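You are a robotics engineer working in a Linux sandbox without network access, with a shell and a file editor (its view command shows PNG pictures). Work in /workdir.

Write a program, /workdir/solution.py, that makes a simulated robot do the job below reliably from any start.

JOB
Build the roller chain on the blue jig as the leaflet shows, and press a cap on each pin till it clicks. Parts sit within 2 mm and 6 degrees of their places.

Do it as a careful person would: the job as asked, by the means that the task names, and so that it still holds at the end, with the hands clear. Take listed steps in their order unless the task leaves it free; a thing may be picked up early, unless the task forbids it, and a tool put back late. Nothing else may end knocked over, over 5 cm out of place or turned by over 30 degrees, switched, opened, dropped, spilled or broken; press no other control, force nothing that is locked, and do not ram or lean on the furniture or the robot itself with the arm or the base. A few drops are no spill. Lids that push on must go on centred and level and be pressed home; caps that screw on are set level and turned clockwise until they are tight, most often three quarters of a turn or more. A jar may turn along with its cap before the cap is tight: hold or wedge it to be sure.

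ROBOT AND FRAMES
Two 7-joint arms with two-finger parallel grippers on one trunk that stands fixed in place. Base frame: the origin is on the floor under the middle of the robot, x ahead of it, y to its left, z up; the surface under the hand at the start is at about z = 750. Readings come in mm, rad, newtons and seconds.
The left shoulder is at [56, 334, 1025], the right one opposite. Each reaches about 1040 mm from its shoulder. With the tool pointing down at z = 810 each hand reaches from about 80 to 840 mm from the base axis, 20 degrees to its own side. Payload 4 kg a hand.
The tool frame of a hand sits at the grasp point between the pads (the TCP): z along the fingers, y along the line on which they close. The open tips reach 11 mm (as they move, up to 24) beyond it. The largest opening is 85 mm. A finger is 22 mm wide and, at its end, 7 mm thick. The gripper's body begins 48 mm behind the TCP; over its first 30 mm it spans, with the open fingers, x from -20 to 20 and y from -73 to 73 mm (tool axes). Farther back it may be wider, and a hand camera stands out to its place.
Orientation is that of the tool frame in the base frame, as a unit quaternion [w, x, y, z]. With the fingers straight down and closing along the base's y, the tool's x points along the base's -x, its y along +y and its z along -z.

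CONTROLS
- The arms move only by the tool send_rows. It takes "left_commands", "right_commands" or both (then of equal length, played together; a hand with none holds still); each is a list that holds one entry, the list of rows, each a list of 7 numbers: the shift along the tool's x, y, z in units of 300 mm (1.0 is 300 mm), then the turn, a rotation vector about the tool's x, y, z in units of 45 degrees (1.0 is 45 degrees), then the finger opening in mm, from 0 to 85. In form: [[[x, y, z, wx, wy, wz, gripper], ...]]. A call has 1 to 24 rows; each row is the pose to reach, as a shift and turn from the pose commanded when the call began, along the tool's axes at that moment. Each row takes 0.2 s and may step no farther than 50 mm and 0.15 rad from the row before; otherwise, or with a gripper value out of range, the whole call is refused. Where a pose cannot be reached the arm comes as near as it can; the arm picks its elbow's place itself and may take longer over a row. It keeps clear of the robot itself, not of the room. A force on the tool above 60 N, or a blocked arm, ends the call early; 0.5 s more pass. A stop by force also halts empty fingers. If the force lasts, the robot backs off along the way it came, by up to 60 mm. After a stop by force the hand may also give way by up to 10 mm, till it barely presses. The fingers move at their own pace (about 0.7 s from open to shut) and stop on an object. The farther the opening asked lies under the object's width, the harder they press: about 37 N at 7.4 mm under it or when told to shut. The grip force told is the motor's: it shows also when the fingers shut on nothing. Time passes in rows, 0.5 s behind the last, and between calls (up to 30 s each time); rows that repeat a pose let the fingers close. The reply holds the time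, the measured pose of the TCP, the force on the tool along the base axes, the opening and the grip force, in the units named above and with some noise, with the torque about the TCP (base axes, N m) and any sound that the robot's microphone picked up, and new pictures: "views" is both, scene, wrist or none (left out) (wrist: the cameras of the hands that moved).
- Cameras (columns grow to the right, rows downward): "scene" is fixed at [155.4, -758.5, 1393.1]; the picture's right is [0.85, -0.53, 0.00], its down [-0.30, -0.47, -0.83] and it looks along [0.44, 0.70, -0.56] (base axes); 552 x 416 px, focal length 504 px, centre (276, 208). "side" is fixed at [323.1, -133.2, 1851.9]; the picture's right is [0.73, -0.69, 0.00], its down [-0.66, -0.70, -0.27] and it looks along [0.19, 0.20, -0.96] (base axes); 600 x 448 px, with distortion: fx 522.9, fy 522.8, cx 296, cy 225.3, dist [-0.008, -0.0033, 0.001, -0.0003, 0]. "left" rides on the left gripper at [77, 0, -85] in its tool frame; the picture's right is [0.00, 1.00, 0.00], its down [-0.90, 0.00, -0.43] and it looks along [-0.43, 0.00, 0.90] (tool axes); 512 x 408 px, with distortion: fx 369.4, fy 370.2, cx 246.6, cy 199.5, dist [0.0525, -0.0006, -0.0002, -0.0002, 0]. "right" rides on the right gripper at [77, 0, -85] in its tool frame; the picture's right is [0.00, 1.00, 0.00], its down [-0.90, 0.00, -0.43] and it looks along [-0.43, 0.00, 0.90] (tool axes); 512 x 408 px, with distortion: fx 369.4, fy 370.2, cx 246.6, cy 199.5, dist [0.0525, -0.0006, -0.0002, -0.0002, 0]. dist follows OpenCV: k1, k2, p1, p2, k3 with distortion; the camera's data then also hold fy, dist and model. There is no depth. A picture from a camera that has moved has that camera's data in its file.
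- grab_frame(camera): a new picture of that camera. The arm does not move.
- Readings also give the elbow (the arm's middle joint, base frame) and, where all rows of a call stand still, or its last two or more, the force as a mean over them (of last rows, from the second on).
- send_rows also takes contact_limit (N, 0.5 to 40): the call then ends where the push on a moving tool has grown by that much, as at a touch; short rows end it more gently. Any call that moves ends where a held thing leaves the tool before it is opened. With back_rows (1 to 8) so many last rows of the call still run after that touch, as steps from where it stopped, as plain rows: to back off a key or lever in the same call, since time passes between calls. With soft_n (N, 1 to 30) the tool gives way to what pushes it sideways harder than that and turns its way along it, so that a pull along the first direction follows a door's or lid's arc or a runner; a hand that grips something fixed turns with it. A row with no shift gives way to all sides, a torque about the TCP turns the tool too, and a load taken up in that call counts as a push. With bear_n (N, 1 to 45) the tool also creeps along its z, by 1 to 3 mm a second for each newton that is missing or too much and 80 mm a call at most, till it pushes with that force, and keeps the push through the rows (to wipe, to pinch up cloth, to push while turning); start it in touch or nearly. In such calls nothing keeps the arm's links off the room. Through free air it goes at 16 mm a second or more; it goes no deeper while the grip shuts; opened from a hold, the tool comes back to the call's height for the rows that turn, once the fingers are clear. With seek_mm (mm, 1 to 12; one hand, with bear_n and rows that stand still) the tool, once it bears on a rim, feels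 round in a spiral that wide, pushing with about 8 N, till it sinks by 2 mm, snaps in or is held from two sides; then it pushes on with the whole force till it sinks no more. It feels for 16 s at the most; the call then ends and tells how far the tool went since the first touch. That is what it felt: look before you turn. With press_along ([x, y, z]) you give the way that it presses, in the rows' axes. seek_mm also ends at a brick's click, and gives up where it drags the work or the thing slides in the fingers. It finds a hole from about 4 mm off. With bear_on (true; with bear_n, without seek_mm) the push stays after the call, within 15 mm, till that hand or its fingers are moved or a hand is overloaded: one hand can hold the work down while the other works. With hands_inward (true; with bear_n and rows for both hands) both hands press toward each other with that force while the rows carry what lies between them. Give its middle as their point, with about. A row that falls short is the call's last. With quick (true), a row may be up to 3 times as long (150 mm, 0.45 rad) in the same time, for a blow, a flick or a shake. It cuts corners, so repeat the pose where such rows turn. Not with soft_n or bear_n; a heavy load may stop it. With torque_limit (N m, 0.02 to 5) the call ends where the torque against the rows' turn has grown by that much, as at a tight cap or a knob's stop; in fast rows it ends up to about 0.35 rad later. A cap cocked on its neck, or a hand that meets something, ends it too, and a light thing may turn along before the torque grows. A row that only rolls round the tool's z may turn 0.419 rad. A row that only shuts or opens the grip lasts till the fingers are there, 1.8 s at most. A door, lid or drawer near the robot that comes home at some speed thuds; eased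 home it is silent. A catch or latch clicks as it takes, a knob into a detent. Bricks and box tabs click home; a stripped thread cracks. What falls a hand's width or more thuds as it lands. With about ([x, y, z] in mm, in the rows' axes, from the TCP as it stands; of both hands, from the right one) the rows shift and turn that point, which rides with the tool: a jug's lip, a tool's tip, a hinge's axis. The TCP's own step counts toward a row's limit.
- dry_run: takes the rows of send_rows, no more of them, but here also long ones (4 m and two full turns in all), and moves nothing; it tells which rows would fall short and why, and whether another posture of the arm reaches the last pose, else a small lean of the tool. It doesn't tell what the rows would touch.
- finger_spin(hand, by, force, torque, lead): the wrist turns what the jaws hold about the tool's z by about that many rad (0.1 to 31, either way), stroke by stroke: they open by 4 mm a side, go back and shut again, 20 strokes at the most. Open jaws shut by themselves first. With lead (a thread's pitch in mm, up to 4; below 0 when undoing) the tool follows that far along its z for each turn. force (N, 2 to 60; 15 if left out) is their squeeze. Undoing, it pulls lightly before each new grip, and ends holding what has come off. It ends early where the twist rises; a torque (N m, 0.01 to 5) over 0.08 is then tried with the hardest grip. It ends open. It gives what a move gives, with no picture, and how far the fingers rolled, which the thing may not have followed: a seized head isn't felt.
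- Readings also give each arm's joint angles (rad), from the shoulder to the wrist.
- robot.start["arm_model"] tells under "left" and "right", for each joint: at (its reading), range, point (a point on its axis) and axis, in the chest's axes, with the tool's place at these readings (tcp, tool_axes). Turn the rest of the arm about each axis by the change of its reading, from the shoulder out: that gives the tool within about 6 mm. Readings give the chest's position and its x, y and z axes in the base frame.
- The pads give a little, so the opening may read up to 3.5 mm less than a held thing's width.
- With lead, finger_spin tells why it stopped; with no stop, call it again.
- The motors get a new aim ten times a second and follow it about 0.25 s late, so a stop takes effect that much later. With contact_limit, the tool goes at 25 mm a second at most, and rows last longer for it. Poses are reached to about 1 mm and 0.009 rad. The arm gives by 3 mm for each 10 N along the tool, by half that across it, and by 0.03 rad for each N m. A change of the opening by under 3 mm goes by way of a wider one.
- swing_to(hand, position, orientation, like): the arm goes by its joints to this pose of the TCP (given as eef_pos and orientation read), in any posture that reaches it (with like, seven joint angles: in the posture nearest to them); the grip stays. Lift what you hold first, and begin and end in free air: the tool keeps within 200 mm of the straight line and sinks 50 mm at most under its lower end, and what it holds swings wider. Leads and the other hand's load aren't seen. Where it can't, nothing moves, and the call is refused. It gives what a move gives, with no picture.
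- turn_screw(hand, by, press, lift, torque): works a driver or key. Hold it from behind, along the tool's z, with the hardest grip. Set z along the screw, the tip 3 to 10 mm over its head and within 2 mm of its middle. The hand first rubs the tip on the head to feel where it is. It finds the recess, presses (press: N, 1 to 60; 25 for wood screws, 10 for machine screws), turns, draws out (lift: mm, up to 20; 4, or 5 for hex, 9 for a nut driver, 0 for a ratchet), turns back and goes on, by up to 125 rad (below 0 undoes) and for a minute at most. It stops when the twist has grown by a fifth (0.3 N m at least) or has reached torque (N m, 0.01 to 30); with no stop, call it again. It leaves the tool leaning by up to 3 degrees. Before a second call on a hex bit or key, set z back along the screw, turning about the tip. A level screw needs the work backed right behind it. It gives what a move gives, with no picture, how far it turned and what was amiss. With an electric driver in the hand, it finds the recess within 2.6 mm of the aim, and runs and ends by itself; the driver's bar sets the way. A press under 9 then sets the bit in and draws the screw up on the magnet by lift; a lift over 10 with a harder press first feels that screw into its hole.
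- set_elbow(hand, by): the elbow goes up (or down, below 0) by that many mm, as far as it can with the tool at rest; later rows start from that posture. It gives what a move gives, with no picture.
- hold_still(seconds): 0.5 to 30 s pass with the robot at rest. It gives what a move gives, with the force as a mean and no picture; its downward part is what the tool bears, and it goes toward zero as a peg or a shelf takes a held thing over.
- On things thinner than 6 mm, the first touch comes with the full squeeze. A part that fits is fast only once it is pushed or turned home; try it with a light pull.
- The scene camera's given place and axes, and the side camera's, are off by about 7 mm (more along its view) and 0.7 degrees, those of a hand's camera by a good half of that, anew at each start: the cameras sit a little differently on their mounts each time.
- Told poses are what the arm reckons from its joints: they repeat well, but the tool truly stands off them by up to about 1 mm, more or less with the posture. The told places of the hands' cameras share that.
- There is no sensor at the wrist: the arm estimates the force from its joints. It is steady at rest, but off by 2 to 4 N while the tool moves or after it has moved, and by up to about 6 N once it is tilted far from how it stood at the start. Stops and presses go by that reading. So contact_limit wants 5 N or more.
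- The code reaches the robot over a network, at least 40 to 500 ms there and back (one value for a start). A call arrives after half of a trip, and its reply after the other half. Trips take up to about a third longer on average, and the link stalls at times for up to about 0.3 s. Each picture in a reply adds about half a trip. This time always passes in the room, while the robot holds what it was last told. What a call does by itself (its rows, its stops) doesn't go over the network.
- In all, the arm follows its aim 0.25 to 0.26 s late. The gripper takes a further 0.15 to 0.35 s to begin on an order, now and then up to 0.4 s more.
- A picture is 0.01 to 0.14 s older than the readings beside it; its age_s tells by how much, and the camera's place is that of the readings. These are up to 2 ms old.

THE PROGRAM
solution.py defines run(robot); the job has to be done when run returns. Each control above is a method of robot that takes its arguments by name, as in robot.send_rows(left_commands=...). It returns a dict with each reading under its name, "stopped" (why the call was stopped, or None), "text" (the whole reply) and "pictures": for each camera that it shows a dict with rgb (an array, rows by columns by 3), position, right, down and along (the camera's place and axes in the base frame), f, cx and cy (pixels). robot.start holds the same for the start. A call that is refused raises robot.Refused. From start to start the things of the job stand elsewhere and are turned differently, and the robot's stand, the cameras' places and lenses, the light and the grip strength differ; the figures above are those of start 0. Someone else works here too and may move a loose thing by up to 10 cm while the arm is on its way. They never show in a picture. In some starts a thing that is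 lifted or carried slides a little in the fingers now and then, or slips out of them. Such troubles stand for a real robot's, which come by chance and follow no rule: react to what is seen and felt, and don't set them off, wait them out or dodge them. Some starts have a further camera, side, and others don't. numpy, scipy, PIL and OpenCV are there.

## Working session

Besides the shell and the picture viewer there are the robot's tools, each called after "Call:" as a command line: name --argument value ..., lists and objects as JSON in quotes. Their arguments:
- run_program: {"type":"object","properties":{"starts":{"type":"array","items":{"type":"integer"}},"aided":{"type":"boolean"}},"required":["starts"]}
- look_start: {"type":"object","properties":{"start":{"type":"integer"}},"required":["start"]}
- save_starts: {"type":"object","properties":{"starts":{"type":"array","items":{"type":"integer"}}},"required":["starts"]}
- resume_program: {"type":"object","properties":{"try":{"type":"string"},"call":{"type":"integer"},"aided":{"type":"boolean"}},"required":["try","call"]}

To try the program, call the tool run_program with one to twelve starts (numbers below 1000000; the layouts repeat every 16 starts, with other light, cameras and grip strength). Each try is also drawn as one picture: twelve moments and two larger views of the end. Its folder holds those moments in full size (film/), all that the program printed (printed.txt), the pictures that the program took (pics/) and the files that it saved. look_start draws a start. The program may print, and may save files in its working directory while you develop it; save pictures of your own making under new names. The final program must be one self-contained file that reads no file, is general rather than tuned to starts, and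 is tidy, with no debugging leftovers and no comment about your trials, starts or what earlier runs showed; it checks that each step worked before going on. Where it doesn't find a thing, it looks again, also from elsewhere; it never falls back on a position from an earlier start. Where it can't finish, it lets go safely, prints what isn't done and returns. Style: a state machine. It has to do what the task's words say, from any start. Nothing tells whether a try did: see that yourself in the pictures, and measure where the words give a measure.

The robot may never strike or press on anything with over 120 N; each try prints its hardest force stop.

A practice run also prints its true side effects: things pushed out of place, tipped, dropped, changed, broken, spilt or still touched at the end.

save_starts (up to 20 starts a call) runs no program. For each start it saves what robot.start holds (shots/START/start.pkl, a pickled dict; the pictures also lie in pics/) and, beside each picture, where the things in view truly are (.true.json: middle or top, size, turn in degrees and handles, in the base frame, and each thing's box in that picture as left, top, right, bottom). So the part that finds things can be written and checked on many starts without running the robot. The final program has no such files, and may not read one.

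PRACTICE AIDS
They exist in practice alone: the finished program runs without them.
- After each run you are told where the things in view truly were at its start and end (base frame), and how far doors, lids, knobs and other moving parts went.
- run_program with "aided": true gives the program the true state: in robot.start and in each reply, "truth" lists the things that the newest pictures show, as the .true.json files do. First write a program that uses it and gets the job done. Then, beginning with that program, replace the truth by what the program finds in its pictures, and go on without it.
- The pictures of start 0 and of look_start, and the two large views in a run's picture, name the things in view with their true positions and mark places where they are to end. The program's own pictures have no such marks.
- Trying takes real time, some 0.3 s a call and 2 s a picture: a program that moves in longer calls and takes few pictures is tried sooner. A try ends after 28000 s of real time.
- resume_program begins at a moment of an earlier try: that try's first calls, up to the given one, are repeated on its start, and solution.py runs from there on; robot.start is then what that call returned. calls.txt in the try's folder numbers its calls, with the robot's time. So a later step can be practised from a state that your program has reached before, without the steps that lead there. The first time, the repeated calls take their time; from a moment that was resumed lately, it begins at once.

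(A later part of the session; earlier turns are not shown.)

```bash
cd /workdir/dev; ls; wc -l src/*.py; cat src/c_view.py
```

```text
base0.py
base1.py
build.py
cal.pk
calls.sh
collect.py
corr0.npy
crop.py
dbg.py
drops.py
e1.py
e10.py
e2.py
e3.py
e4.py
e5.py
e6.py
e7.py
e8.py
e9.py
ed.py
ev.py
fuzz.py
fuzz1.txt
good_017.py
good_023.py
good_028.py
lg.sh
lib.py
lint.py
loadrun.py
m1.py
m2.py
m3.py
m4.py
m5.py
m6.py
mkresume.sh
mont.py
resume.py
show.py
sm.sh
src
src_v1
src_v2
src_v3
src_v4
src_v5
src_v6
t1.py
t10.py
t11.py
t12.py
t13.py
t14.py
t15.py
t2.py
t20.py
t21.py
t22.py
t23.py
t24.py
t25.py
t26.py
t27.py
t3.py
t30.py
t31.py
t32.py
t33.py
t34.py
t35.py
t36.py
t37.py
t38.py
t4.py
t5.py
t6.py
t7.py
t8.py
t9.py
t_cal.py
v0.py
v1.py
  137 src/a_geometry.py
  157 src/b_shapes.py
  263 src/c_view.py
  388 src/d_scene.py
  165 src/e_hand.py
  262 src/f_plan.py
  432 src/g_job.py
 1804 total
# ---------------------------------------------------------------- pictures, and fitting shapes to them

class View:
    """A picture from a hand's camera, with the hand as it stood, the camera's mount and its colour for the table."""

    def __init__(self, picture, tool, opening, mount, grey):
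        self.picture, self.tool, self.opening, self.grey = picture, tool, opening, grey
        self.rgb, self.camera, self.fingers = picture["rgb"], tool @ mount, finger_solids(round(opening))
        self.focal = np.array([picture["f"], picture.get("fy", picture["f"])])
        self.centre = np.array([picture["cx"], picture["cy"]])
        self.distortion = np.array(picture.get("dist", np.zeros(5)), float)
        self.size = np.array(self.rgb.shape[1::-1])

    def project(self, points):
        local = self.camera.local(points)
        flat = np.clip(local[..., :2] / np.maximum(local[..., 2:], 1.0), -3, 3)
        x, y = flat[..., 0], flat[..., 1]
        r2 = np.minimum(x * x + y * y, 1.0)
        k1, k2, p1, p2, k3 = self.distortion
        radial = 1 + r2 * (k1 + r2 * (k2 + r2 * k3))
        return self.centre + self.focal * np.stack([x * radial + 2 * p1 * x * y + p2 * (r2 + 2 * x * x),
                                                    y * radial + 2 * p2 * x * y + p1 * (r2 + 2 * y * y)], -1)

    def locate(self, pixels, height):
        """Where the rays through these pixels come down to that height."""
        matrix = np.r_[np.c_[np.diag(self.focal), self.centre], [Z]]
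        flat = cv2.undistortPoints(np.array(pixels, float).reshape(-1, 1, 2), matrix, self.distortion)[:, 0]
        rays = np.c_[flat, np.ones(len(flat))] @ self.camera.rot.T
        return self.camera.pos + rays * ((height - self.camera.pos[2]) / np.minimum(rays[:, 2:], -0.05))

    def shows(self, pixels, margin=3):
        return ((pixels > margin) & (pixels < self.size - 1 - margin)).all(-1)

    def scale(self, point):
        """Pixels to a mm at that point."""
        return self.focal[0] / max(self.camera.local(point)[2], 30.0)

    def looks_down_on(self, point):
        """Whether the point is in the picture, and seen steeply enough to judge a part there."""
        sight = self.camera.pos - point
        return self.shows(self.project(point), -20) and 0.6 * norm(sight) < sight[2]

    def outline_mask(self, solids, pose, grow=0):
        mask = np.zeros(self.rgb.shape[:2], np.uint8)
        for piece in solids.pieces:
            hull = cv2.convexHull(self.project(pose(piece)).round().astype(np.int32))
            cv2.fillConvexPoly(mask, hull, 1)
            if grow:
                cv2.polylines(mask, [hull], True, 1, 2 * grow)
        return mask > 0

    @cached_property
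    def finger_mask(self):
        return self.outline_mask(self.fingers, self.tool, 3)

    def tone(self):
        """The smoothed picture's colours as multiples of the table's."""
        return cv2.GaussianBlur(self.rgb / np.float32(self.grey), (0, 0), 0.7)

    @cached_property
    def light(self):
        """The picture with its shadows lifted, for finding edges."""
        return 100 * (self.tone() + 0.04) ** 0.6

    def slopes(self):
        """How strongly the picture changes along each of eight directions."""
        dx, dy = (cv2.Sobel(self.light, -1, *order, scale=0.125) for order in ((1, 0), (0, 1)))
        return np.array([np.linalg.norm(dx * np.float32(np.cos(a)) + dy * np.float32(np.sin(a)), axis=2)
                         for a in np.arange(8) * np.pi / 8])

    @cached_property
    def specks(self):
        """How much darker than its surroundings each thin feature is, as a share of their brightness."""
        brightness = self.tone().mean(2) + 0.04
        kernel = round_kernel(1 + 2.5 * self.scale(self.locate(self.centre, TABLE)[0]))
        return (1 - brightness / cv2.morphologyEx(brightness, cv2.MORPH_CLOSE, kernel)) * ~self.finger_mask

    @cached_property
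    def tints(self):
        """Masks of the colours that tell the things apart."""
        red, green, blue = cv2.split(np.log(cv2.GaussianBlur(self.tone(), (0, 0), 1.0) + 0.03))
        warm, yellow = red - green, green - blue
        glare = (self.rgb[..., 0] > 242) & (warm + yellow > 0.1)
        masks = {"blue": warm + yellow < -0.32,
                 "orange": (warm > 0.45) & (yellow > 0.1) | glare & (warm > 0.15),
                 "yellow": ((yellow > 0.3) | glare) & (yellow > 1.95 * warm),
                 "wood": (warm > 0.17) & (warm < 0.45) & (yellow > 0.7 * warm) & (yellow < 1.8 * warm),
                 "slate": (abs(warm) < 0.15) & (yellow > -0.3) & (yellow + 0.15 * green < -0.08),
                 "steel": cv2.dilate(self.slopes().max(0), np.ones((7, 7))) > 5,
                 "table": (abs(warm) < 0.1) & (abs(yellow) < 0.12) & (green > -1.0) & (green < 0.35)}
        return {name: mask & ~self.finger_mask for name, mask in masks.items()}


def round_kernel(radius):
    return cv2.getStructuringElement(cv2.MORPH_ELLIPSE, (2 * round(radius) + 1,) * 2)


def sample(image, pixels):
    flat = pixels.reshape(len(pixels), -1, 2).astype(np.float32)
    values = cv2.remap(image, flat, None, cv2.INTER_LINEAR, borderMode=cv2.BORDER_REPLICATE)
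    return values.reshape(pixels.shape[:-1] + image.shape[2:])


class Outline:
    """The edges that a thing shows in a view, where neither the fingers nor other things hide them."""

    def __init__(self, view, thing, others=()):
        eye, pose = view.camera.pos, thing.pose
        points, tangents, normals, changes, weights = thing.shape.edges(pose.local(eye))
        points, tangents, normals = pose(points), tangents @ pose.rot.T, normals @ pose.rot.T
        pixels = view.project(points)
        along = unit(view.project(points + 0.2 * tangents) - pixels)
        across = along[:, ::-1] * [1, -1]
        across *= np.sign((across * (view.project(points + 0.2 * normals) - pixels)).sum(1, keepdims=True) + 1e-9)
        probes = points + 0.3 * normals
        shown = view.shows(pixels) & ~view.fingers.blocks(view.tool.local(probes), view.tool.local(eye))
        sight = unit(pose.pos - eye)
        for other in others:
            offset = other.pose.pos - eye
            aside = norm(offset - sight * (offset @ sight))
            if other is not thing and aside < thing.shape.solids.radius + other.shape.solids.radius:
                shown &= ~other.shape.solids.blocks(other.pose.local(probes), other.pose.local(eye))
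        self.view, self.share = view, weights[shown].sum() / (weights.sum() + 1e-9)
        self.points, self.pixels, self.along, self.across, self.changes, self.weights = (
            column[shown] for column in (points, pixels, along, across, changes, weights))

    def edge_offsets(self, window):
        """For each point: how many pixels outward the best edge within the window lies, and its strength."""
        steps = np.arange(-window - 1, window + 1.1, 0.5)
        grid = (self.pixels[:, None, None] + steps[:, None, None] * self.across[:, None, None]
                + np.array([-1.0, 0.0, 1.0])[:, None] * self.along[:, None, None])
        patch = sample(self.view.light, grid)
        profile = patch.mean(2)
        change = profile[:, 2:] - profile[:, :-2]
        slope, expected = np.linalg.norm(change, axis=-1), (change[:, 1:-1] * self.changes[:, None]).sum(-1) >= 0
        askew = np.linalg.norm(patch[:, 2:-2, 2] - patch[:, 2:-2, 0], axis=-1) / 2
        before, here, after, steps = slope[:, :-2], slope[:, 1:-1], slope[:, 2:], steps[2:-2]
        strength = np.where(expected & (here >= before) & (here > after), np.maximum(here - askew, 0), 0)
        best = np.arange(len(here)), (np.sqrt(strength) * np.exp(-0.5 * (steps / window) ** 2)).argmax(1)
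        vertex = 0.25 * (before - after) / np.minimum(before - 2 * here + after, -1e-6)
        return steps[best[1]] + np.clip(vertex[best], -0.25, 0.25), strength[best]

    def equations(self, origin, window):
        """How each edge point moves with a twist about origin, how far it should move, and its weight."""
        offsets, strength = self.edge_offsets(window)
        moved = self.view.project(self.points[:, None] + 0.1 * np.eye(3)) - self.pixels[:, None]
        shift = (moved * self.across[:, None]).sum(-1) / 0.1
        weights = self.weights * strength ** 2 / (strength ** 2 + 3.0 ** 2)
        return np.c_[shift, np.cross(self.points - origin, shift)], offsets, weights

    def agreement(self):
        """From 0 to 1: how much of the outline lies on clear edges of the picture."""
        if len(self.points) < 8:
            return 0.0
        offsets, strength = self.edge_offsets(2)
        tolerance = 0.55 + 0.15 * self.view.scale(self.points.mean(0))
        votes = strength / (strength + 2.0) * np.exp(-0.5 * (offsets / tolerance) ** 2)
        return float(votes @ self.weights / self.weights.sum())


def stiffness(shifts, turns, axes=np.eye(3)):
    """The weight of a prior that allows these shifts (mm) and turns (degrees) along and about the axes."""
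    frame = np.kron(np.eye(2), axes)
    return frame @ np.diag(np.r_[shifts, DEG * np.array(turns)] ** -2.0) @ frame.T


def fit(views, things, prior, windows, others=(), anchor=None):
    """Moves the things, as one body, onto the edges in the views. Returns the weight of the result.

    A seventh unknown takes up how far blur moves all edges outward, which would else pass for distance.
    """
    anchor = anchor or things[0].pose
    weight = prior = block_diag(prior, 0.4 ** -2)
    for window in windows:
        body = things[0].pose
        outlines = [Outline(view, thing, [*things, *others]) for view in views for thing in things]
        rows = [outline.equations(body.pos, window) for outline in outlines if len(outline.points)]
        if not rows:
            break
        jacobian, offsets, weights = map(np.concatenate, zip(*rows))
        jacobian = np.c_[jacobian, np.ones(len(offsets))]
        drift, twist = np.r_[body.twist_from(anchor), 0], np.zeros(7)
        for spread in np.geomspace(window, 0.2 + 0.15 * window, 5):
            robust = weights / (1 + ((offsets - jacobian @ twist) / spread) ** 2) / 0.7 ** 2
            weight = (jacobian.T * robust) @ jacobian + prior
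            twist = np.linalg.solve(weight, (jacobian.T * robust) @ offsets - prior @ drift)
        for thing in things:
            thing.pose = thing.pose.nudged(twist[:6], body.pos)
    return np.linalg.inv(np.linalg.inv(weight)[:6, :6])


# ---------------------------------------------------------------- the jig, and calibrating the cameras on it

def table_grey(views):
    """A camera's colour for the table, from where its views show the table in front of the robot."""
    spots = np.array(box(np.arange(300, 650, 7.0), np.arange(-350, 350, 7.0), [TABLE]))
    colours = []
    for view in views:
        pixels = view.project(spots)
        columns, rows = pixels[view.shows(pixels)].astype(int).T
        colours.append(view.rgb[rows, columns][~view.finger_mask[rows, columns]])
    return np.maximum(np.median(np.concatenate(colours), axis=0), 1)


def patches(views, shape):
    """Poses for a board of this shape: the patches of its colour and size in the views."""
    length, width = np.ptp(shape.solids.corners[:, :2], axis=0)
    votes = np.zeros((550, 800), np.uint8)
    for view in views:
        mask = cv2.morphologyEx(view.tints[shape.tint].astype(np.uint8), cv2.MORPH_OPEN, np.ones((5, 5)))
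        if mask.any():
            cells = (view.locate(np.argwhere(mask)[:, ::-1], TABLE + 10)[:, :2] / 2 + [0, 400]).astype(int)
            votes[tuple(cells[((cells >= 0) & (cells < votes.shape)).all(1)].T)] = 1
    count, labels = cv2.connectedComponents(cv2.dilate(votes, round_kernel(10)))
    for label in range(1, count):
        cells = np.argwhere((labels == label) & (votes > 0))
        middle, sides, angle = cv2.minAreaRect((cells * 2 - [-1, 799]).astype(np.float32))
        if -45 < max(sides) - length < 50 and -20 < min(sides) - width < 40:
            yaw = (angle * DEG + (sides[0] < sides[1]) * np.pi / 2) % np.pi
            yield Pose([*middle, TABLE - shape.solids.corners[:, 2].min()], spin(yaw * Z))


def fit_to_patch(views, board, prior):
    """Moves a board onto the patch of its colour, from up to a few cm away."""
    views = [copy(view) for view in views]
    for view in views:
        patch = cv2.GaussianBlur(view.tints[board.shape.tint] * np.float32(-50), (0, 0), 1.5)
        view.light = patch[..., None] * np.float32(board.shape.changes[0])
    fit(views, [board], prior, (30, 20, 10, 5))


def sight_jig(view, guess):
    """The jig's pose in the camera's frame and the weight of that measure, or None where it shows badly."""
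    jig = Thing(JIG, guess)
    if Outline(view, jig).share < 0.3:
        return None
    fit_to_patch([view], jig, stiffness([10, 10, 10], [0.5, 0.5, 2]))
    weight = fit([view], [jig], stiffness([10, 10, 10], [1, 1, 2]), (4, 3, 2, 2))
    if Outline(view, jig).agreement() < 0.45:
        return None
    arm_error = np.linalg.inv(stiffness([0.7, 0.7, 0.7], [0.12, 0.12, 0.12]))
    return view.camera.inverse() @ jig.pose, np.linalg.cholesky(np.linalg.inv(np.linalg.inv(weight) + arm_error)).T


def calibrate(views_by_hand, mounts, guess):
    """The cameras' true mounts and the jig's pose, which together explain all views of the jig."""
    sightings = [(hand, view.tool, *seen) for hand, views in enumerate(views_by_hand) for view in views
                 for seen in [sight_jig(view, guess)] if seen]
    looseness = np.r_[np.tile([5, 5, 8, 0.01, 0.01, 0.01], 2), 50, 50, 0.2]

    def unpack(x):
        return ([mount @ Pose().nudged(x[6 * k:6 * k + 6]) for k, mount in enumerate(mounts)],
                guess.nudged(np.r_[x[12:14], 0, 0, 0, x[14]]))

    def residuals(x):
        cameras, pose = unpack(x)
        return np.concatenate([root @ (tool @ cameras[hand] @ seen).twist_from(pose)
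                               for hand, tool, seen, root in sightings] + [x / looseness])

    solution = least_squares(residuals, np.zeros(15), x_scale=looseness, loss="soft_l1", f_scale=2)
    return *unpack(solution.x), [sum(hand == k for hand, *_ in sightings) for k in range(2)]
```

```bash
cd /workdir/dev; cat t38.py; cat loadrun.py; cat lib.py; cat t10.py
```

```text
from loadrun import *
def rects(views,shape):
    length, width = np.ptp(shape.solids.corners[:, :2], axis=0)
    votes = np.zeros((550, 800), np.uint8)
    for view in views:
        mask = cv2.morphologyEx(view.tints[shape.tint].astype(np.uint8), cv2.MORPH_OPEN, np.ones((5, 5)))
        if mask.any():
            cells = (view.locate(np.argwhere(mask)[:, ::-1], TABLE + 10)[:, :2] / 2 + [0, 400]).astype(int)
            votes[tuple(cells[((cells >= 0) & (cells < votes.shape)).all(1)].T)] = 1
    count, labels = cv2.connectedComponents(cv2.dilate(votes, round_kernel(10)))
    out=[]
    for label in range(1, count):
        cells = np.argwhere((labels == label) & (votes > 0))
        middle, sides, angle = cv2.minAreaRect((cells * 2 - [-1, 799]).astype(np.float32))
        if max(sides)>length*.5: out.append(f"({middle[0]:.0f},{middle[1]:.0f}) {max(sides)-length:+.0f} {min(sides)-width:+.0f}")
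    return out
for D in sorted(glob.glob('/workdir/runs/0*_start*')):
    r=D.split('/')[-1]
    if int(r[:3]) not in (17,23,24,28): continue
    V,G=greyed(run_views(r,10)); print(r,rects(V,JIG),'|',rects(V,REST))
from lib import *
MOUNT=hands_of(0)
def run_views(run,count=None):
    """views from the pictures that an unaided run left (told mounts)"""
    out=[]
    for f in sorted(glob.glob(f'/workdir/runs/{run}/pics/*.png')):
        name=f[:-4].split('_')[-1]
        if name not in('left','right') or f.split('/')[-1].startswith('000'): continue
        d=json.load(open(f[:-4]+'.json')); d['rgb']=np.array(Image.open(f).convert('RGB')); m=MOUNT[name=='right'].mount
        v=View(d,told(d)@m.inverse(),85,m,np.ones(3)); v.name=name; v.file=f; out.append(v)
        if len(out)==count: break
    return out
def greyed(V):
    G={h:table_grey([v for v in V if v.name==h]) for h in('left','right')}
    out=[]
    for v in V: w=View(v.picture,v.tool,85,v.tool.inverse()@v.camera,G[v.name]); w.name=v.name; w.file=v.file; out.append(w)
    return out,G
import glob,pickle,sys,os,time,json
HERE=os.path.dirname(os.path.abspath(__file__))
for _f in sorted(glob.glob(HERE+'/src/[a-z]_*.py')): exec(compile(open(_f).read(),_f,'exec'))
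from PIL import Image
np.set_printoptions(suppress=True,precision=2,linewidth=200)
def rundir(s): return glob.glob(HERE+f'/../runs/00[67]_start{s}')[0]
def told(d):
    u,_,vt=np.linalg.svd(np.array([d['right'],d['down'],d['along']],float).T); return Pose(d['position'],u@vt)
def raw(f):
    d=pickle.load(open(f,'rb')); d['file']=f; d['tool']=Pose(*d[d['cam']+'_pose']); d['op']=d[d['cam']+'_opening']; return d
def mk(d,mount,grey=(1,1,1)):
    v=View(d,d['tool'],max(d['op'],0),mount,grey); v.d=d; return v
def CAL(s): return {h:(m if h.startswith('g') else Pose(*m)) for h,m in pickle.load(open(HERE+'/cal.pk','rb'))[s].items()}
def views(s,pat='*',dirs=None):
    c=CAL(s); return [mk(d,c[d['cam']],c['g'+d['cam']]) for D in (dirs or [rundir(s)]) for d in map(raw,sorted(glob.glob(D+f'/{pat}.pkl')))]
KIND={'chain pin':PIN,'roller link':LINK,'retaining cap':CAP,'outer plate':PLATE}
def draw(v,things,S=2,others=(),fingers=False,box=None,gamma=.7):
    im=cv2.resize((255*(v.rgb/255.)**gamma).astype(np.uint8),None,fx=S,fy=S,interpolation=cv2.INTER_CUBIC)
    for t in things:
        for a in (Outline(v,t,[*things,*others]).pixels+.5)*S-.5: cv2.circle(im,(int(a[0]*8),int(a[1]*8)),9,(0,255,0),-1,cv2.LINE_AA,3)
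    if fingers:
        for p in v.fingers.pieces: cv2.polylines(im,[cv2.convexHull(((v.project(v.tool(p))+.5)*S).astype(np.int32))],True,(255,255,0),1)
    if box:
        c=np.clip((v.project(things[0].pose.pos)*S).astype(int),box,[im.shape[1]-box,im.shape[0]-box]); im=im[c[1]-box:c[1]+box,c[0]-box:c[0]+box]
    return im
def sheet(ims,cols,name='a'):
    h=max(i.shape[0] for i in ims); w=max(i.shape[1] for i in ims); W=np.zeros((h*((len(ims)+cols-1)//cols),w*cols,3),np.uint8)
    for k,i in enumerate(ims): W[k//cols*h:k//cols*h+i.shape[0],k%cols*w:k%cols*w+i.shape[1]]=i
    Image.fromarray(W).save(HERE+f'/../pics/{name}.png')
def true_things(d):
    out=[]
    for t in d['truth'] or []:
        if t['name'] in KIND:
            sh=KIND[t['name']]; p=np.array(t['centre'],float); T=Thing(sh,Pose(p,spin(t['yaw']*DEG*Z))); T.tilt=t['tilt']; T.raw=t
            if sh is LINK and not t['tilt'] and p[2]==765: T.pose.pos[2]=765.3
            out.append(T)
    return out
def dv(f):
    d=raw(f); v=mk(d,Pose(*d['mount']),d['grey']); return v
SH={s.name:s for s in (PIN,CAP,PLATE,LINK,JIG,STAND,REST)}
def known(v):
    out=[]
    for n,p,r,c,b in v.d['things'] or []:
        t=Thing(SH[n],Pose(p,r)); t.credit=c; t.built=b; out.append(t)
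    return out
def heldthing(v): return Thing(SH[v.d['shape']],v.tool@Pose(*v.d['hold']))
def pk(run,n): return dv(glob.glob(HERE+f'/../runs/{run}/{n:03d}_*.pkl')[0])
class _R: pass
def hands_of(s):
    r=_R(); r.start=pickle.load(open(HERE+f'/../shots/{s}/start.pkl','rb')); r.start.setdefault('text',''); return [Hand(r,h) for h in('left','right')]
def scene_of(v):
    sc=Scene.__new__(Scene); K=known(v); sc.jig=K[0]; sc.boards=[t for t in K if t.shape in(STAND,REST)]
    sc.built={next(x for x in SLOTS if x.name==t.built):t for t in K if t.built}; sc.loose=[t for t in K if t.shape in STANCES and not t.built]; sc.around=Relief(); return sc
def ft(t): return f"{t.shape.name}{t.pose.pos.round()}y{np.degrees(np.arctan2(t.pose.rot[1,0],t.pose.rot[0,0])):.0f}t{np.degrees(np.arccos(np.clip(t.pose.rot[2, 2], -1, 1))):.0f}c{t.credit or 0:.2f}"
def fpl(p): return p and f"{'grip' if p.opening else 'DRAG'} {p.hand.name[0]} c{p.cost:.0f} {(tool_angles(p.pick.rot)/DEG).round()} {p.slot.name if p.slot else (p.put.pos-p.pick.pos).round()}"
def survey_of(run):
    """survey views of a run with the calibrated mounts, and the jig"""
    late={}
    for f in sorted(glob.glob(HERE+f'/../runs/{run}/*_look.pkl')):
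        d=raw(f); late.setdefault(d['cam'],(Pose(*d['mount']),d['grey'],d['things']))
        if len(late)==2: break
    V=[mk(d,*late[d['cam']][:2]) for d in map(raw,sorted(glob.glob(HERE+f'/../runs/{run}/*_survey.pkl')))]
    j=late['left'][2][0]; return V,Thing(JIG,Pose(j[1],j[2])),late
from lib import *
from multiprocessing import Pool
def one(s):
    V=views(s,'*survey'); t0=time.time()
    sc=Scene(Thing(JIG,CAL(s)['jig']),V); t1=time.time(); sc.update(V)
    T={(t.shape.name,tuple(t.pose.pos)):t for v in V for t in true_things(v.d)}; T=list(T.values())
    out=f"{s} t {t1-t0:.1f} {time.time()-t1:.1f} "+str([(b.shape.name[:5],b.pose.pos[:2].round(1).tolist(),round(max(Outline(v,b).agreement() for v in V),2)) for b in sc.boards])+'\n'
    by={}
    for t in sc.loose:
        m=[u for u in T if u.shape is t.shape and norm(u.pose.pos-t.pose.pos)<8]
        if m: T.remove(m[0]); by.setdefault(t.shape.name,[]).append(f"{t.credit:.2f}/{norm(m[0].pose.pos-t.pose.pos):.0f}"+(f"T{np.degrees(np.arccos(t.pose.rot[2,2])):.0f}" if t.pose.rot[2,2]<.999 else ''))
        else: out+=f"   FALSE {t.shape.name} {t.pose.pos.round()} {t.credit:.2f} tilt {np.degrees(np.arccos(t.pose.rot[2,2])):.0f}\n"
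    for u in T: out+=f"   MISS {u.shape.name} {u.pose.pos}\n"
    h=sc.around.with_things(sc.things()).heights[::-4,::-4]
    return out+'   '+' '.join(k+' '+' '.join(v) for k,v in by.items()),cv2.applyColorMap(np.clip(np.sqrt(h-750)*15,0,255).astype(np.uint8),cv2.COLORMAP_TURBO)[...,::-1]
if __name__=='__main__':
    cv2.setNumThreads(1)
    R=Pool(2).map(one,list(map(int,sys.argv[1:])) or [s for s in range(16) if s!=10],1)
    for o,_ in R: print(o)
    sheet([i for _,i in R],4,"b")
```

```bash
cd /workdir/dev; cat src/g_job.py
```

```text
# ---------------------------------------------------------------- the job

# Poses for looking over the table with the left hand (x, y, z, yaw, lean); the right hand mirrors them.
SURVEYS = [[(400, 390, 1050, 15, 0), (400, 130, 1050, 0, 0), (620, 130, 1020, 0, 10), (620, 390, 1020, 15, 10),
            (560, 470, 1020, 75, 0)],
           [(420, 400, 1020, 170, -24), (420, 130, 1020, 150, -24), (640, 130, 1020, 160, -24),
            (640, 400, 1020, 180, -24)]]
# Spots to look at in a search, and for each round of it the camera's distance and its yaws to choose from.
SEARCH_SPOTS = np.array(box((380, 580, 780), range(-500, 501, 200), [TABLE]))
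SEARCH_ROUNDS = [(290, (-30, 0, 30)), (240, (150, 180, -150)), (240, (60, 90, 120)), (240, (-60, -90, -120))]
MOST_TRIES, MOST_SETBACKS = 120, 12


def held_pose(view, shape, hold):
    """A held part's pose in the tool frame: as gripped, unless it has clearly slid. None where it isn't made out."""
    def match(guess, shifts, turns):
        part = Thing(shape, view.tool @ guess)
        fit([view], [part], stiffness(shifts, turns, view.tool.rot), (8, 5, 3, 2, 2), anchor=view.tool @ hold)
        return Outline(view, part).agreement(), view.tool.inverse() @ part.pose

    mark, pose = match(hold, [2, 0.8, 0.15], [0.4, 0.5, 1.5])
    if mark < 0.66:
        guesses = [hold.nudged(np.r_[x, 0, z, angle * DEG * Y])
                   for x, z, angle in product((-5, 0, 5), (-3, 3), (-15, -7, 0, 7, 15))]
        better, slid = max((match(guess, [3, 0.8, 2], [1, 5, 1.5]) for guess in guesses), key=itemgetter(0))
        if better > max(mark + 0.12, 0.45) and 2.5 < slid.distance(pose, 30) < 18:
            mark, pose = better, slid
    return pose if mark > 0.3 else None


class Job:
    """A state machine: each state is a method that returns the next state."""

    def __init__(self, robot):
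        self.hands = [Hand(robot, "left"), Hand(robot, "right")]
        self.hand = self.scene = self.plan = self.hold = self.seat = None
        self.surveys, self.to_search, self.failed_poses, self.trouble_spots = [], [], [], []
        self.tries, self.attempts, self.pushed = 0, 0, set()

    def run(self):
        state = self.survey
        while state:
            try:
                state = state()
            except Dropped:
                state = self.lose
            except Blocked:
                state = self.unblock

    # ---- helpers

    def room(self):
        return self.scene.room() if self.scene else Room(Relief(Relief().heights + 200))

    def use(self, hand):
        """Makes this the working hand, with the other one out of its way."""
        for other in self.hands:
            if other is not hand and other.misses(other.home, 20):
                self.hand = other
                other.travel(other.home, self.room())
        self.hand = hand

    def view_from(self, hand, pose):
        self.use(hand)
        hand.travel(pose, self.room())
        hand.open(OPEN)
        return hand.view()

    def view_of(self, spot, distance, yaws, hands):
        """A view of the spot by the hand that gets one most easily, or None."""
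        room = self.room()
        options = [(hand.strain(pose) + 3 * (hand is not self.hand), hand, pose) for hand in hands
                   for pose in [room.viewpoint(hand, spot, distance, yaws)] if pose]
        with suppress(Blocked):
            return self.view_from(*min(options, key=itemgetter(0))[1:]) if options else None

    def open_slots(self):
        """The empty slots of the leaflet's first step that isn't done."""
        steps = ([slot for slot in step if slot not in self.scene.built] for step in STEPS)
        return next(filter(None, steps), [])

    def in_the_way(self, part):
        corners = self.scene.jig.pose.local(part.pose(part.shape.solids.corners))
        return (abs(corners[:, :2]) < [145, 32]).all(1).any()

    def note_setback(self, avoid=None):
        """Remembers where a try with the present part came to nothing, and a tool pose to avoid from now on."""
        self.trouble_spots.append(self.plan.part.pose.pos)
        self.failed_poses += [avoid] if avoid else []

    def setbacks(self, part):
        return sum(norm(part.pose.pos - spot) < 25 for spot in self.trouble_spots)

    def plan_for(self, part):
        if part not in self.scene.loose or self.setbacks(part) >= MOST_SETBACKS:
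            return None
        slots = [slot for slot in self.open_slots() if slot.shape is part.shape]
        return Planner(self.scene, part, slots, self.failed_poses).best(self.hands)

    def plan_room_for(self, parts):
        """A plan that lifts another loose part away from beside one of these, or None."""
        near = [other for other in self.scene.loose if other not in parts and self.setbacks(other) < 3
                and clearance(other.pose(other.shape.solids.corners), parts) < 20]
        return next((plan for plan in map(self.plan_for, near) if plan and plan.opening), None)

    def plan_search(self, middle):
        """Lines up the views of a search: outward from the middle, round by round."""
        spots = sorted(SEARCH_SPOTS, key=lambda spot: norm(spot - middle))
        self.to_search = [(spot, distance, yaws) for distance, yaws in SEARCH_ROUNDS for spot in spots]

    def turns_up(self, shape, least, spot, distance, yaws):
        """Looks at the spot, and tells whether a part of this shape has turned up, with at least that credit."""
        known, view = list(self.scene.loose), self.view_of(spot, distance, yaws, self.hands)
        if not view:
            return False
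        for slot in self.open_slots():
            if slot.shape is shape and shape is not CAP and self.scene.seated(slot, [view], SURE):
                self.count_in(slot)
                return True
        self.scene.update([view], shape)
        return any(part.shape is shape and part not in known and part.credit > least for part in self.scene.loose)

    def jig_in(self, view, held):
        """The jig's pose as this view shows it, which takes out what is left of the arm's and camera's errors."""
        chain = [copy(thing) for thing in (self.scene.jig, *self.scene.built.values())]
        fit([view], chain, stiffness([1.5, 1.5, 0.7], [0.15, 0.15, 0.3]), (6, 4, 3, 2, 2), [*self.scene.loose, held])
        return chain[0].pose

    def gap(self):
        """How far the held part stands above its seat."""
        return (self.hand.pose @ self.hold).pos[2] - self.seat.pos[2]

    def is_home(self):
        return self.hand.clicked if self.plan.part.shape is CAP else self.gap() < 2.5

    def let_go(self):
        """Lets go of the part where it is, and counts it as loose again."""
        part = self.plan.part
        part.pose = self.hand.pose @ self.hold
        if part.shape not in ROUND and part.pose.rot[2, 2] < 0:
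            part.pose = part.pose @ Pose(rot=spin(np.pi * X))
        self.scene.loose.append(part)
        self.hand.open(min(self.plan.width + 12, OPEN))
        self.hand.rise(45)

    def count_in(self, slot):
        """Notes that the slot is filled."""
        part = Thing(slot.shape, self.scene.jig.pose @ slot.pose, SURE)
        self.scene.loose = [other for other in self.scene.loose
                            if other.shape is not part.shape or not overlap(part, other)]
        self.scene.built[slot] = part
        self.trouble_spots.clear()
        self.plan_search(part.pose.pos)
        print(f"{slot.name} is {'pressed home' if slot in self.pushed else 'in place'}")

    # ---- states

    def survey(self):
        """Looks over the table until it has found the jig."""
        for poses in SURVEYS:
            for hand, (x, y, z, yaw, lean) in product(self.hands, poses):
                with suppress(Blocked):
                    pose = Pose([x, y * hand.side, z], tool_rot(yaw * hand.side * DEG, lean * DEG))
                    self.surveys.append((hand, self.view_from(hand, pose)))
            for hand in self.hands:
                hand.grey = table_grey([view for owner, view in self.surveys if owner is hand])
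            views = [hand.renewed(view) for hand, view in self.surveys]
            guess = next(patches(views, JIG), None)
            if guess:
                self.scene = Scene(Thing(JIG, guess), views)
                return self.calibrate
        print("The jig was not found.")
        return self.finish

    def calibrate(self):
        """Calibrates both cameras on the jig, and then finds the parts in the survey's views."""
        seen, jig = list(self.surveys), self.scene.jig.pose
        for hand in self.hands[::-1]:
            for along, distance, yaws in ((-30, 290, (90, 75)), (30, 210, (150, 180)), (0, 250, (-90, -120)),
                                          (60, 170, (-150, 180))):
                view = self.view_of(jig.pos + along * hand.side * Y, distance, np.multiply(yaws, hand.side), [hand])
                seen += [(hand, view)] if view else []
        by_hand = [[hand.renewed(view) for owner, view in seen if owner is hand] for hand in self.hands]
        mounts, jig, counts = calibrate(by_hand, [hand.mount for hand in self.hands], jig)
        if min(counts) < 2:
            print("The jig does not show well enough to both cameras.")
            return self.finish
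        for hand, mount in zip(self.hands, mounts):
            hand.mount = mount
        views = [hand.renewed(view) for hand, view in self.surveys]
        self.scene = Scene(Thing(JIG, jig), views)
        self.scene.update(views)
        self.surveys.clear()
        self.plan_search(jig.pos)
        return self.choose

    def choose(self):
        """Picks the next part to move: first what lies in the chain's way, then what the leaflet asks for."""
        slots = self.open_slots()
        if self.tries > MOST_TRIES:
            return self.finish
        if not slots:
            return self.go_over
        wanted = [part for part in self.scene.loose if part.shape is slots[0].shape or self.in_the_way(part)]
        wanted.sort(key=lambda part: (part.credit < SURE, norm(part.pose.pos - self.scene.jig.pose.pos)))
        options = []
        for plan in filter(None, map(self.plan_for, sorted(wanted, key=self.in_the_way, reverse=True))):
            options.append((plan.cost + 3 * self.setbacks(plan.part) - 100 * self.in_the_way(plan.part), plan))
            if options[-1][0] < EASY_COST:
                break
        plan = min(options, key=itemgetter(0))[1] if options else None
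        if wanted and not (plan and plan.opening and self.setbacks(plan.part) < 4):
            plan = self.plan_room_for([plan.part] if plan else wanted) or plan
        self.plan = plan or self.plan
        return self.look if plan else self.search

    def search(self):
        """Looks at one place after the other until a part of the wanted kind turns up."""
        shape = self.open_slots()[0].shape
        while self.to_search:
            if self.turns_up(shape, LIKELY, *self.to_search.pop(0)):
                return self.choose
        print(f"No {shape.name} was found that the hands can take.")
        return self.finish

    def trace(self):
        """Looks for a part that has gone, from all sides, around where it was last."""
        shape, last_seen = self.plan.part.shape, np.r_[self.plan.part.pose.pos[:2], TABLE]
        self.plan_search(last_seen)
        for distance, yaws in SEARCH_ROUNDS if self.scene.lacking(shape) > 0 else ():
            if self.turns_up(shape, SURE, last_seen, distance, yaws):
                break
        return self.choose

    def look(self):
        """Takes two close looks at the part, and plans the grip from them."""
        hand, part, pick = self.plan.hand, self.plan.part, self.plan.pick
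        self.tries += 1
        room = self.room()
        beside = min((room.cleared(pick @ Pose([0, y, -100])) for y in (-70, 70)), key=hand.strain)
        views = [self.view_from(hand, pose) for pose in (beside, room.cleared(pick @ Pose(-75 * Z)))
                 if hand.strain(pose) < np.inf]
        self.scene.update(views, part.shape, part)
        if part not in self.scene.loose:
            self.note_setback(pick)
            return self.trace
        plan = self.plan_for(part)
        if plan and plan.hand is hand and part.credit > LIKELY and norm(plan.pick.pos - pick.pos) < 25:
            self.plan = plan
            return self.grasp if plan.opening else self.drag
        self.note_setback()
        return self.choose

    def drag(self):
        """Hooks a part that can't be gripped with a corner of the shut finger tips, and pulls it into the open."""
        hand, plan = self.hand, self.plan
        shift = plan.put.pos - plan.pick.pos
        hand.open(0)
        hand.travel(plan.pick.raised(15), self.room())
        if hand.lower(plan.pick.raised(-15), 6):
            hand.press(6, shift=shift, soft_n=14)
        hand.rise(40)
        self.note_setback(plan.put)
        self.scene.loose.remove(plan.part)
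        plan.part.pose = Pose(plan.part.pose.pos + shift / 2, plan.part.pose.rot)
        return self.trace

    def grasp(self):
        """Closes the fingers on the part, and checks by their opening that they hold it."""
        hand, part, pick = self.hand, self.plan.part, self.plan.pick
        room = self.room()
        hand.open(self.plan.opening)
        hand.travel(pick.raised(room.lack(pick, [0, hand.grip]) + 5), room)
        touched = hand.lower(pick.raised(-min(self.setbacks(part), 2)))
        if hand.pose.pos[2] < pick.pos[2] + 3:
            if touched:
                hand.move(hand.pose.raised(1.2))
            tool = hand.pose
            hand.open(0)
            if -3.5 < hand.opening - self.plan.width < (3.5 if part.shape in ROUND else 7):
                hand.held_width, self.hold, self.attempts = hand.opening, tool.inverse() @ part.pose, 0
                self.hold.pos[1] = 0
                self.scene.loose.remove(part)
                return self.carry
            if hand.opening > 3:
                hand.open(max(self.plan.opening, min(hand.opening + 8, OPEN)))
        hand.rise(50)
        self.note_setback(pick)
        return self.look if self.setbacks(part) < MOST_SETBACKS else self.choose

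    def carry(self):
        """Takes the part to above its slot, or above its spot on the table."""
        slot, load = self.plan.slot, self.hold(wire(self.plan.part.shape.solids.pieces, 10))
        self.hand.travel(self.plan.put.raised(slot.entry + 22 if slot else 22), self.room(), load)
        return self.align if slot else self.set_down

    def put_aside(self):
        """Gives up this grip: the part goes to a free spot on the table, or else back to where it was."""
        hand, plan = self.hand, self.plan
        planner = Planner(self.scene, Thing(plan.part.shape, hand.pose @ self.hold), [], self.failed_poses)
        put = next(planner.puts(hand, hand.pose, self.hold, plan.width, 200), None)
        self.plan = plan._replace(put=put[2] if put else plan.pick, slot=None)
        return self.carry

    def set_down(self):
        """Stands the part on the table, the right way up as far as the fingers let it."""
        hand, part = self.hand, self.plan.part
        self.hold = held_pose(hand.view(), part.shape, self.hold) or self.hold
        now = hand.pose @ self.hold
        goal = Pose([*now.pos[:2], TABLE]) @ settled(part.shape, now.rot)[0] @ self.hold.inverse()
        hand.move(goal.raised(self.room().lack(goal, [hand.opening]) + 10))
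        hand.lower(goal.raised(-8), 6)
        self.let_go()
        self.note_setback(self.plan.pick)
        return self.choose

    def align(self):
        """Brings the part just over its place, by views that show both the part and the jig."""
        hand, slot, room = self.hand, self.plan.slot, self.room()
        for _ in range(5):
            view = hand.view()
            hold = held_pose(view, slot.shape, self.hold)
            if not hold:
                return self.put_aside
            self.hold, now = hold, hand.pose @ hold
            seat = self.jig_in(view, Thing(slot.shape, now)) @ slot.pose
            heading = seat.rot.T @ now.rot[:, 0]
            yaw = np.arctan2(heading[1], heading[0])
            self.seat = seat @ Pose(rot=spin((yaw if slot.shape in ROUND else np.pi * round(yaw / np.pi)) * Z))
            put = self.seat @ hold.inverse()
            slid = put.distance(self.plan.put, 50) > 6
            if slid and (hand.strain(put) == np.inf or room.lack(put, [hand.opening]) > 4):
                return self.put_aside
            error = self.seat.raised(slot.entry + 5).twist_from(now)
            if norm(error[:2]) < 1.2 and abs(error[2]) < 3 and norm(error[3:]) < 2 * DEG:
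                return self.insert
            hand.move(put.raised(slot.entry + 5))
        return self.put_aside

    def insert(self):
        """Lowers the part into its place; where it comes down on a rim, the hand feels for the hole."""
        hand, entry, put = self.hand, self.plan.slot.entry, self.seat @ self.hold.inverse()
        hand.clicked, self.pushed = False, set()
        self.attempts += 1
        hand.move(put.raised(entry + 3))
        hand.lower(put.raised(-6))
        if not self.is_home():
            hand.press(6, seek_mm=1 + 2 * self.attempts)
        if not self.is_home():
            hand.lower(hand.pose.raised(-self.gap() - 6), 12)
        if self.is_home() or self.gap() < max(entry - 6, 2.5):
            self.let_go()
            return self.check
        if 2.5 < abs(entry - self.gap()) < 8:
            self.hold = hand.pose.inverse() @ (hand.pose @ self.hold).raised(entry - self.gap())
        hand.rise(10)
        return self.align if self.attempts < 3 else self.put_aside

    def check(self):
        """Looks whether the part sits in its place."""
        hand, part, slot = self.hand, self.plan.part, self.plan.slot
        hand.open(OPEN)
        view = hand.view()
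        seated = self.scene.seated(slot, [view], LIKELY, part)
        if seated and (hand.clicked or part.shape is not CAP):
            self.scene.loose.remove(part)
            self.count_in(slot)
        elif slot not in self.pushed and (seated or part.shape is not CAP):
            return self.push
        else:
            self.note_setback()
            self.scene.update([view], part.shape, part)
        return self.choose

    def push(self):
        """Presses a part that is on its pins home, with the shut finger tips."""
        hand, part = self.hand, self.plan.part
        self.pushed.add(self.plan.slot)
        over = hand.pose
        home = Pose(self.seat.pos + (part.shape.height / 2 + tip_reach(0)) * Z, tool_rot(tool_angles(over.rot)[0]))
        hand.open(0)
        hand.move(home.raised(max(part.pose.pos[2] - self.seat.pos[2], 0) + 12))
        hand.lower(home.raised(-6), 20 if part.shape is CAP else 8)
        hand.rise(30)
        hand.move(over)
        return self.check

    def go_over(self):
        """Has each cap pressed and checked once more, as a cap can come loose after its click."""
        slot = next((slot for slot in STEPS[-1] if slot not in self.pushed), None)
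        if not slot:
            return self.finish
        cap = self.scene.built[slot]
        self.plan = Planner(self.scene, cap, [slot], self.failed_poses).best_push(self.hands, self.hand)
        self.use(self.plan.hand)
        self.hand.travel(self.plan.pick, self.room())
        self.scene.loose.append(self.scene.built.pop(slot))
        self.seat, self.hand.clicked = cap.pose, True
        return self.push

    def lose(self):
        """The part has slipped out, a little before the hand came to a stop."""
        part, hand = self.plan.part, self.hand
        print(f"A {part.shape.name} slipped out of the fingers.")
        back = self.plan.pick.pos - hand.pose.pos
        part.pose = Pose(hand.pose.pos + unit(back) * min(norm(back), 40))
        hand.rise(20)
        return self.trace

    def unblock(self):
        """The arm fell short, so the pose that it was on its way to is avoided from now on."""
        self.tries += 1
        if self.tries > MOST_TRIES or not self.plan:
            return self.finish
        self.note_setback(self.plan.put if self.hand.held_width else self.plan.pick)
        return self.put_aside if self.hand.held_width else self.choose

    def finish(self):
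        """Leaves both hands empty and clear, and says what is not done."""
        for hand in self.hands:
            with suppress(Blocked, Dropped):
                if hand.held_width:
                    hand.lower(hand.pose.raised(TABLE - hand.pose.pos[2]), 6)
                    hand.open(min(hand.opening + 12, OPEN))
                hand.travel(hand.home, self.room())
        missing = [slot.name for slot in SLOTS if not self.scene or slot not in self.scene.built]
        print("Not done: " + ", ".join(missing) if missing else "The chain is built and all four caps have clicked.")
        return None


def run(robot):
    Job(robot).run()
```

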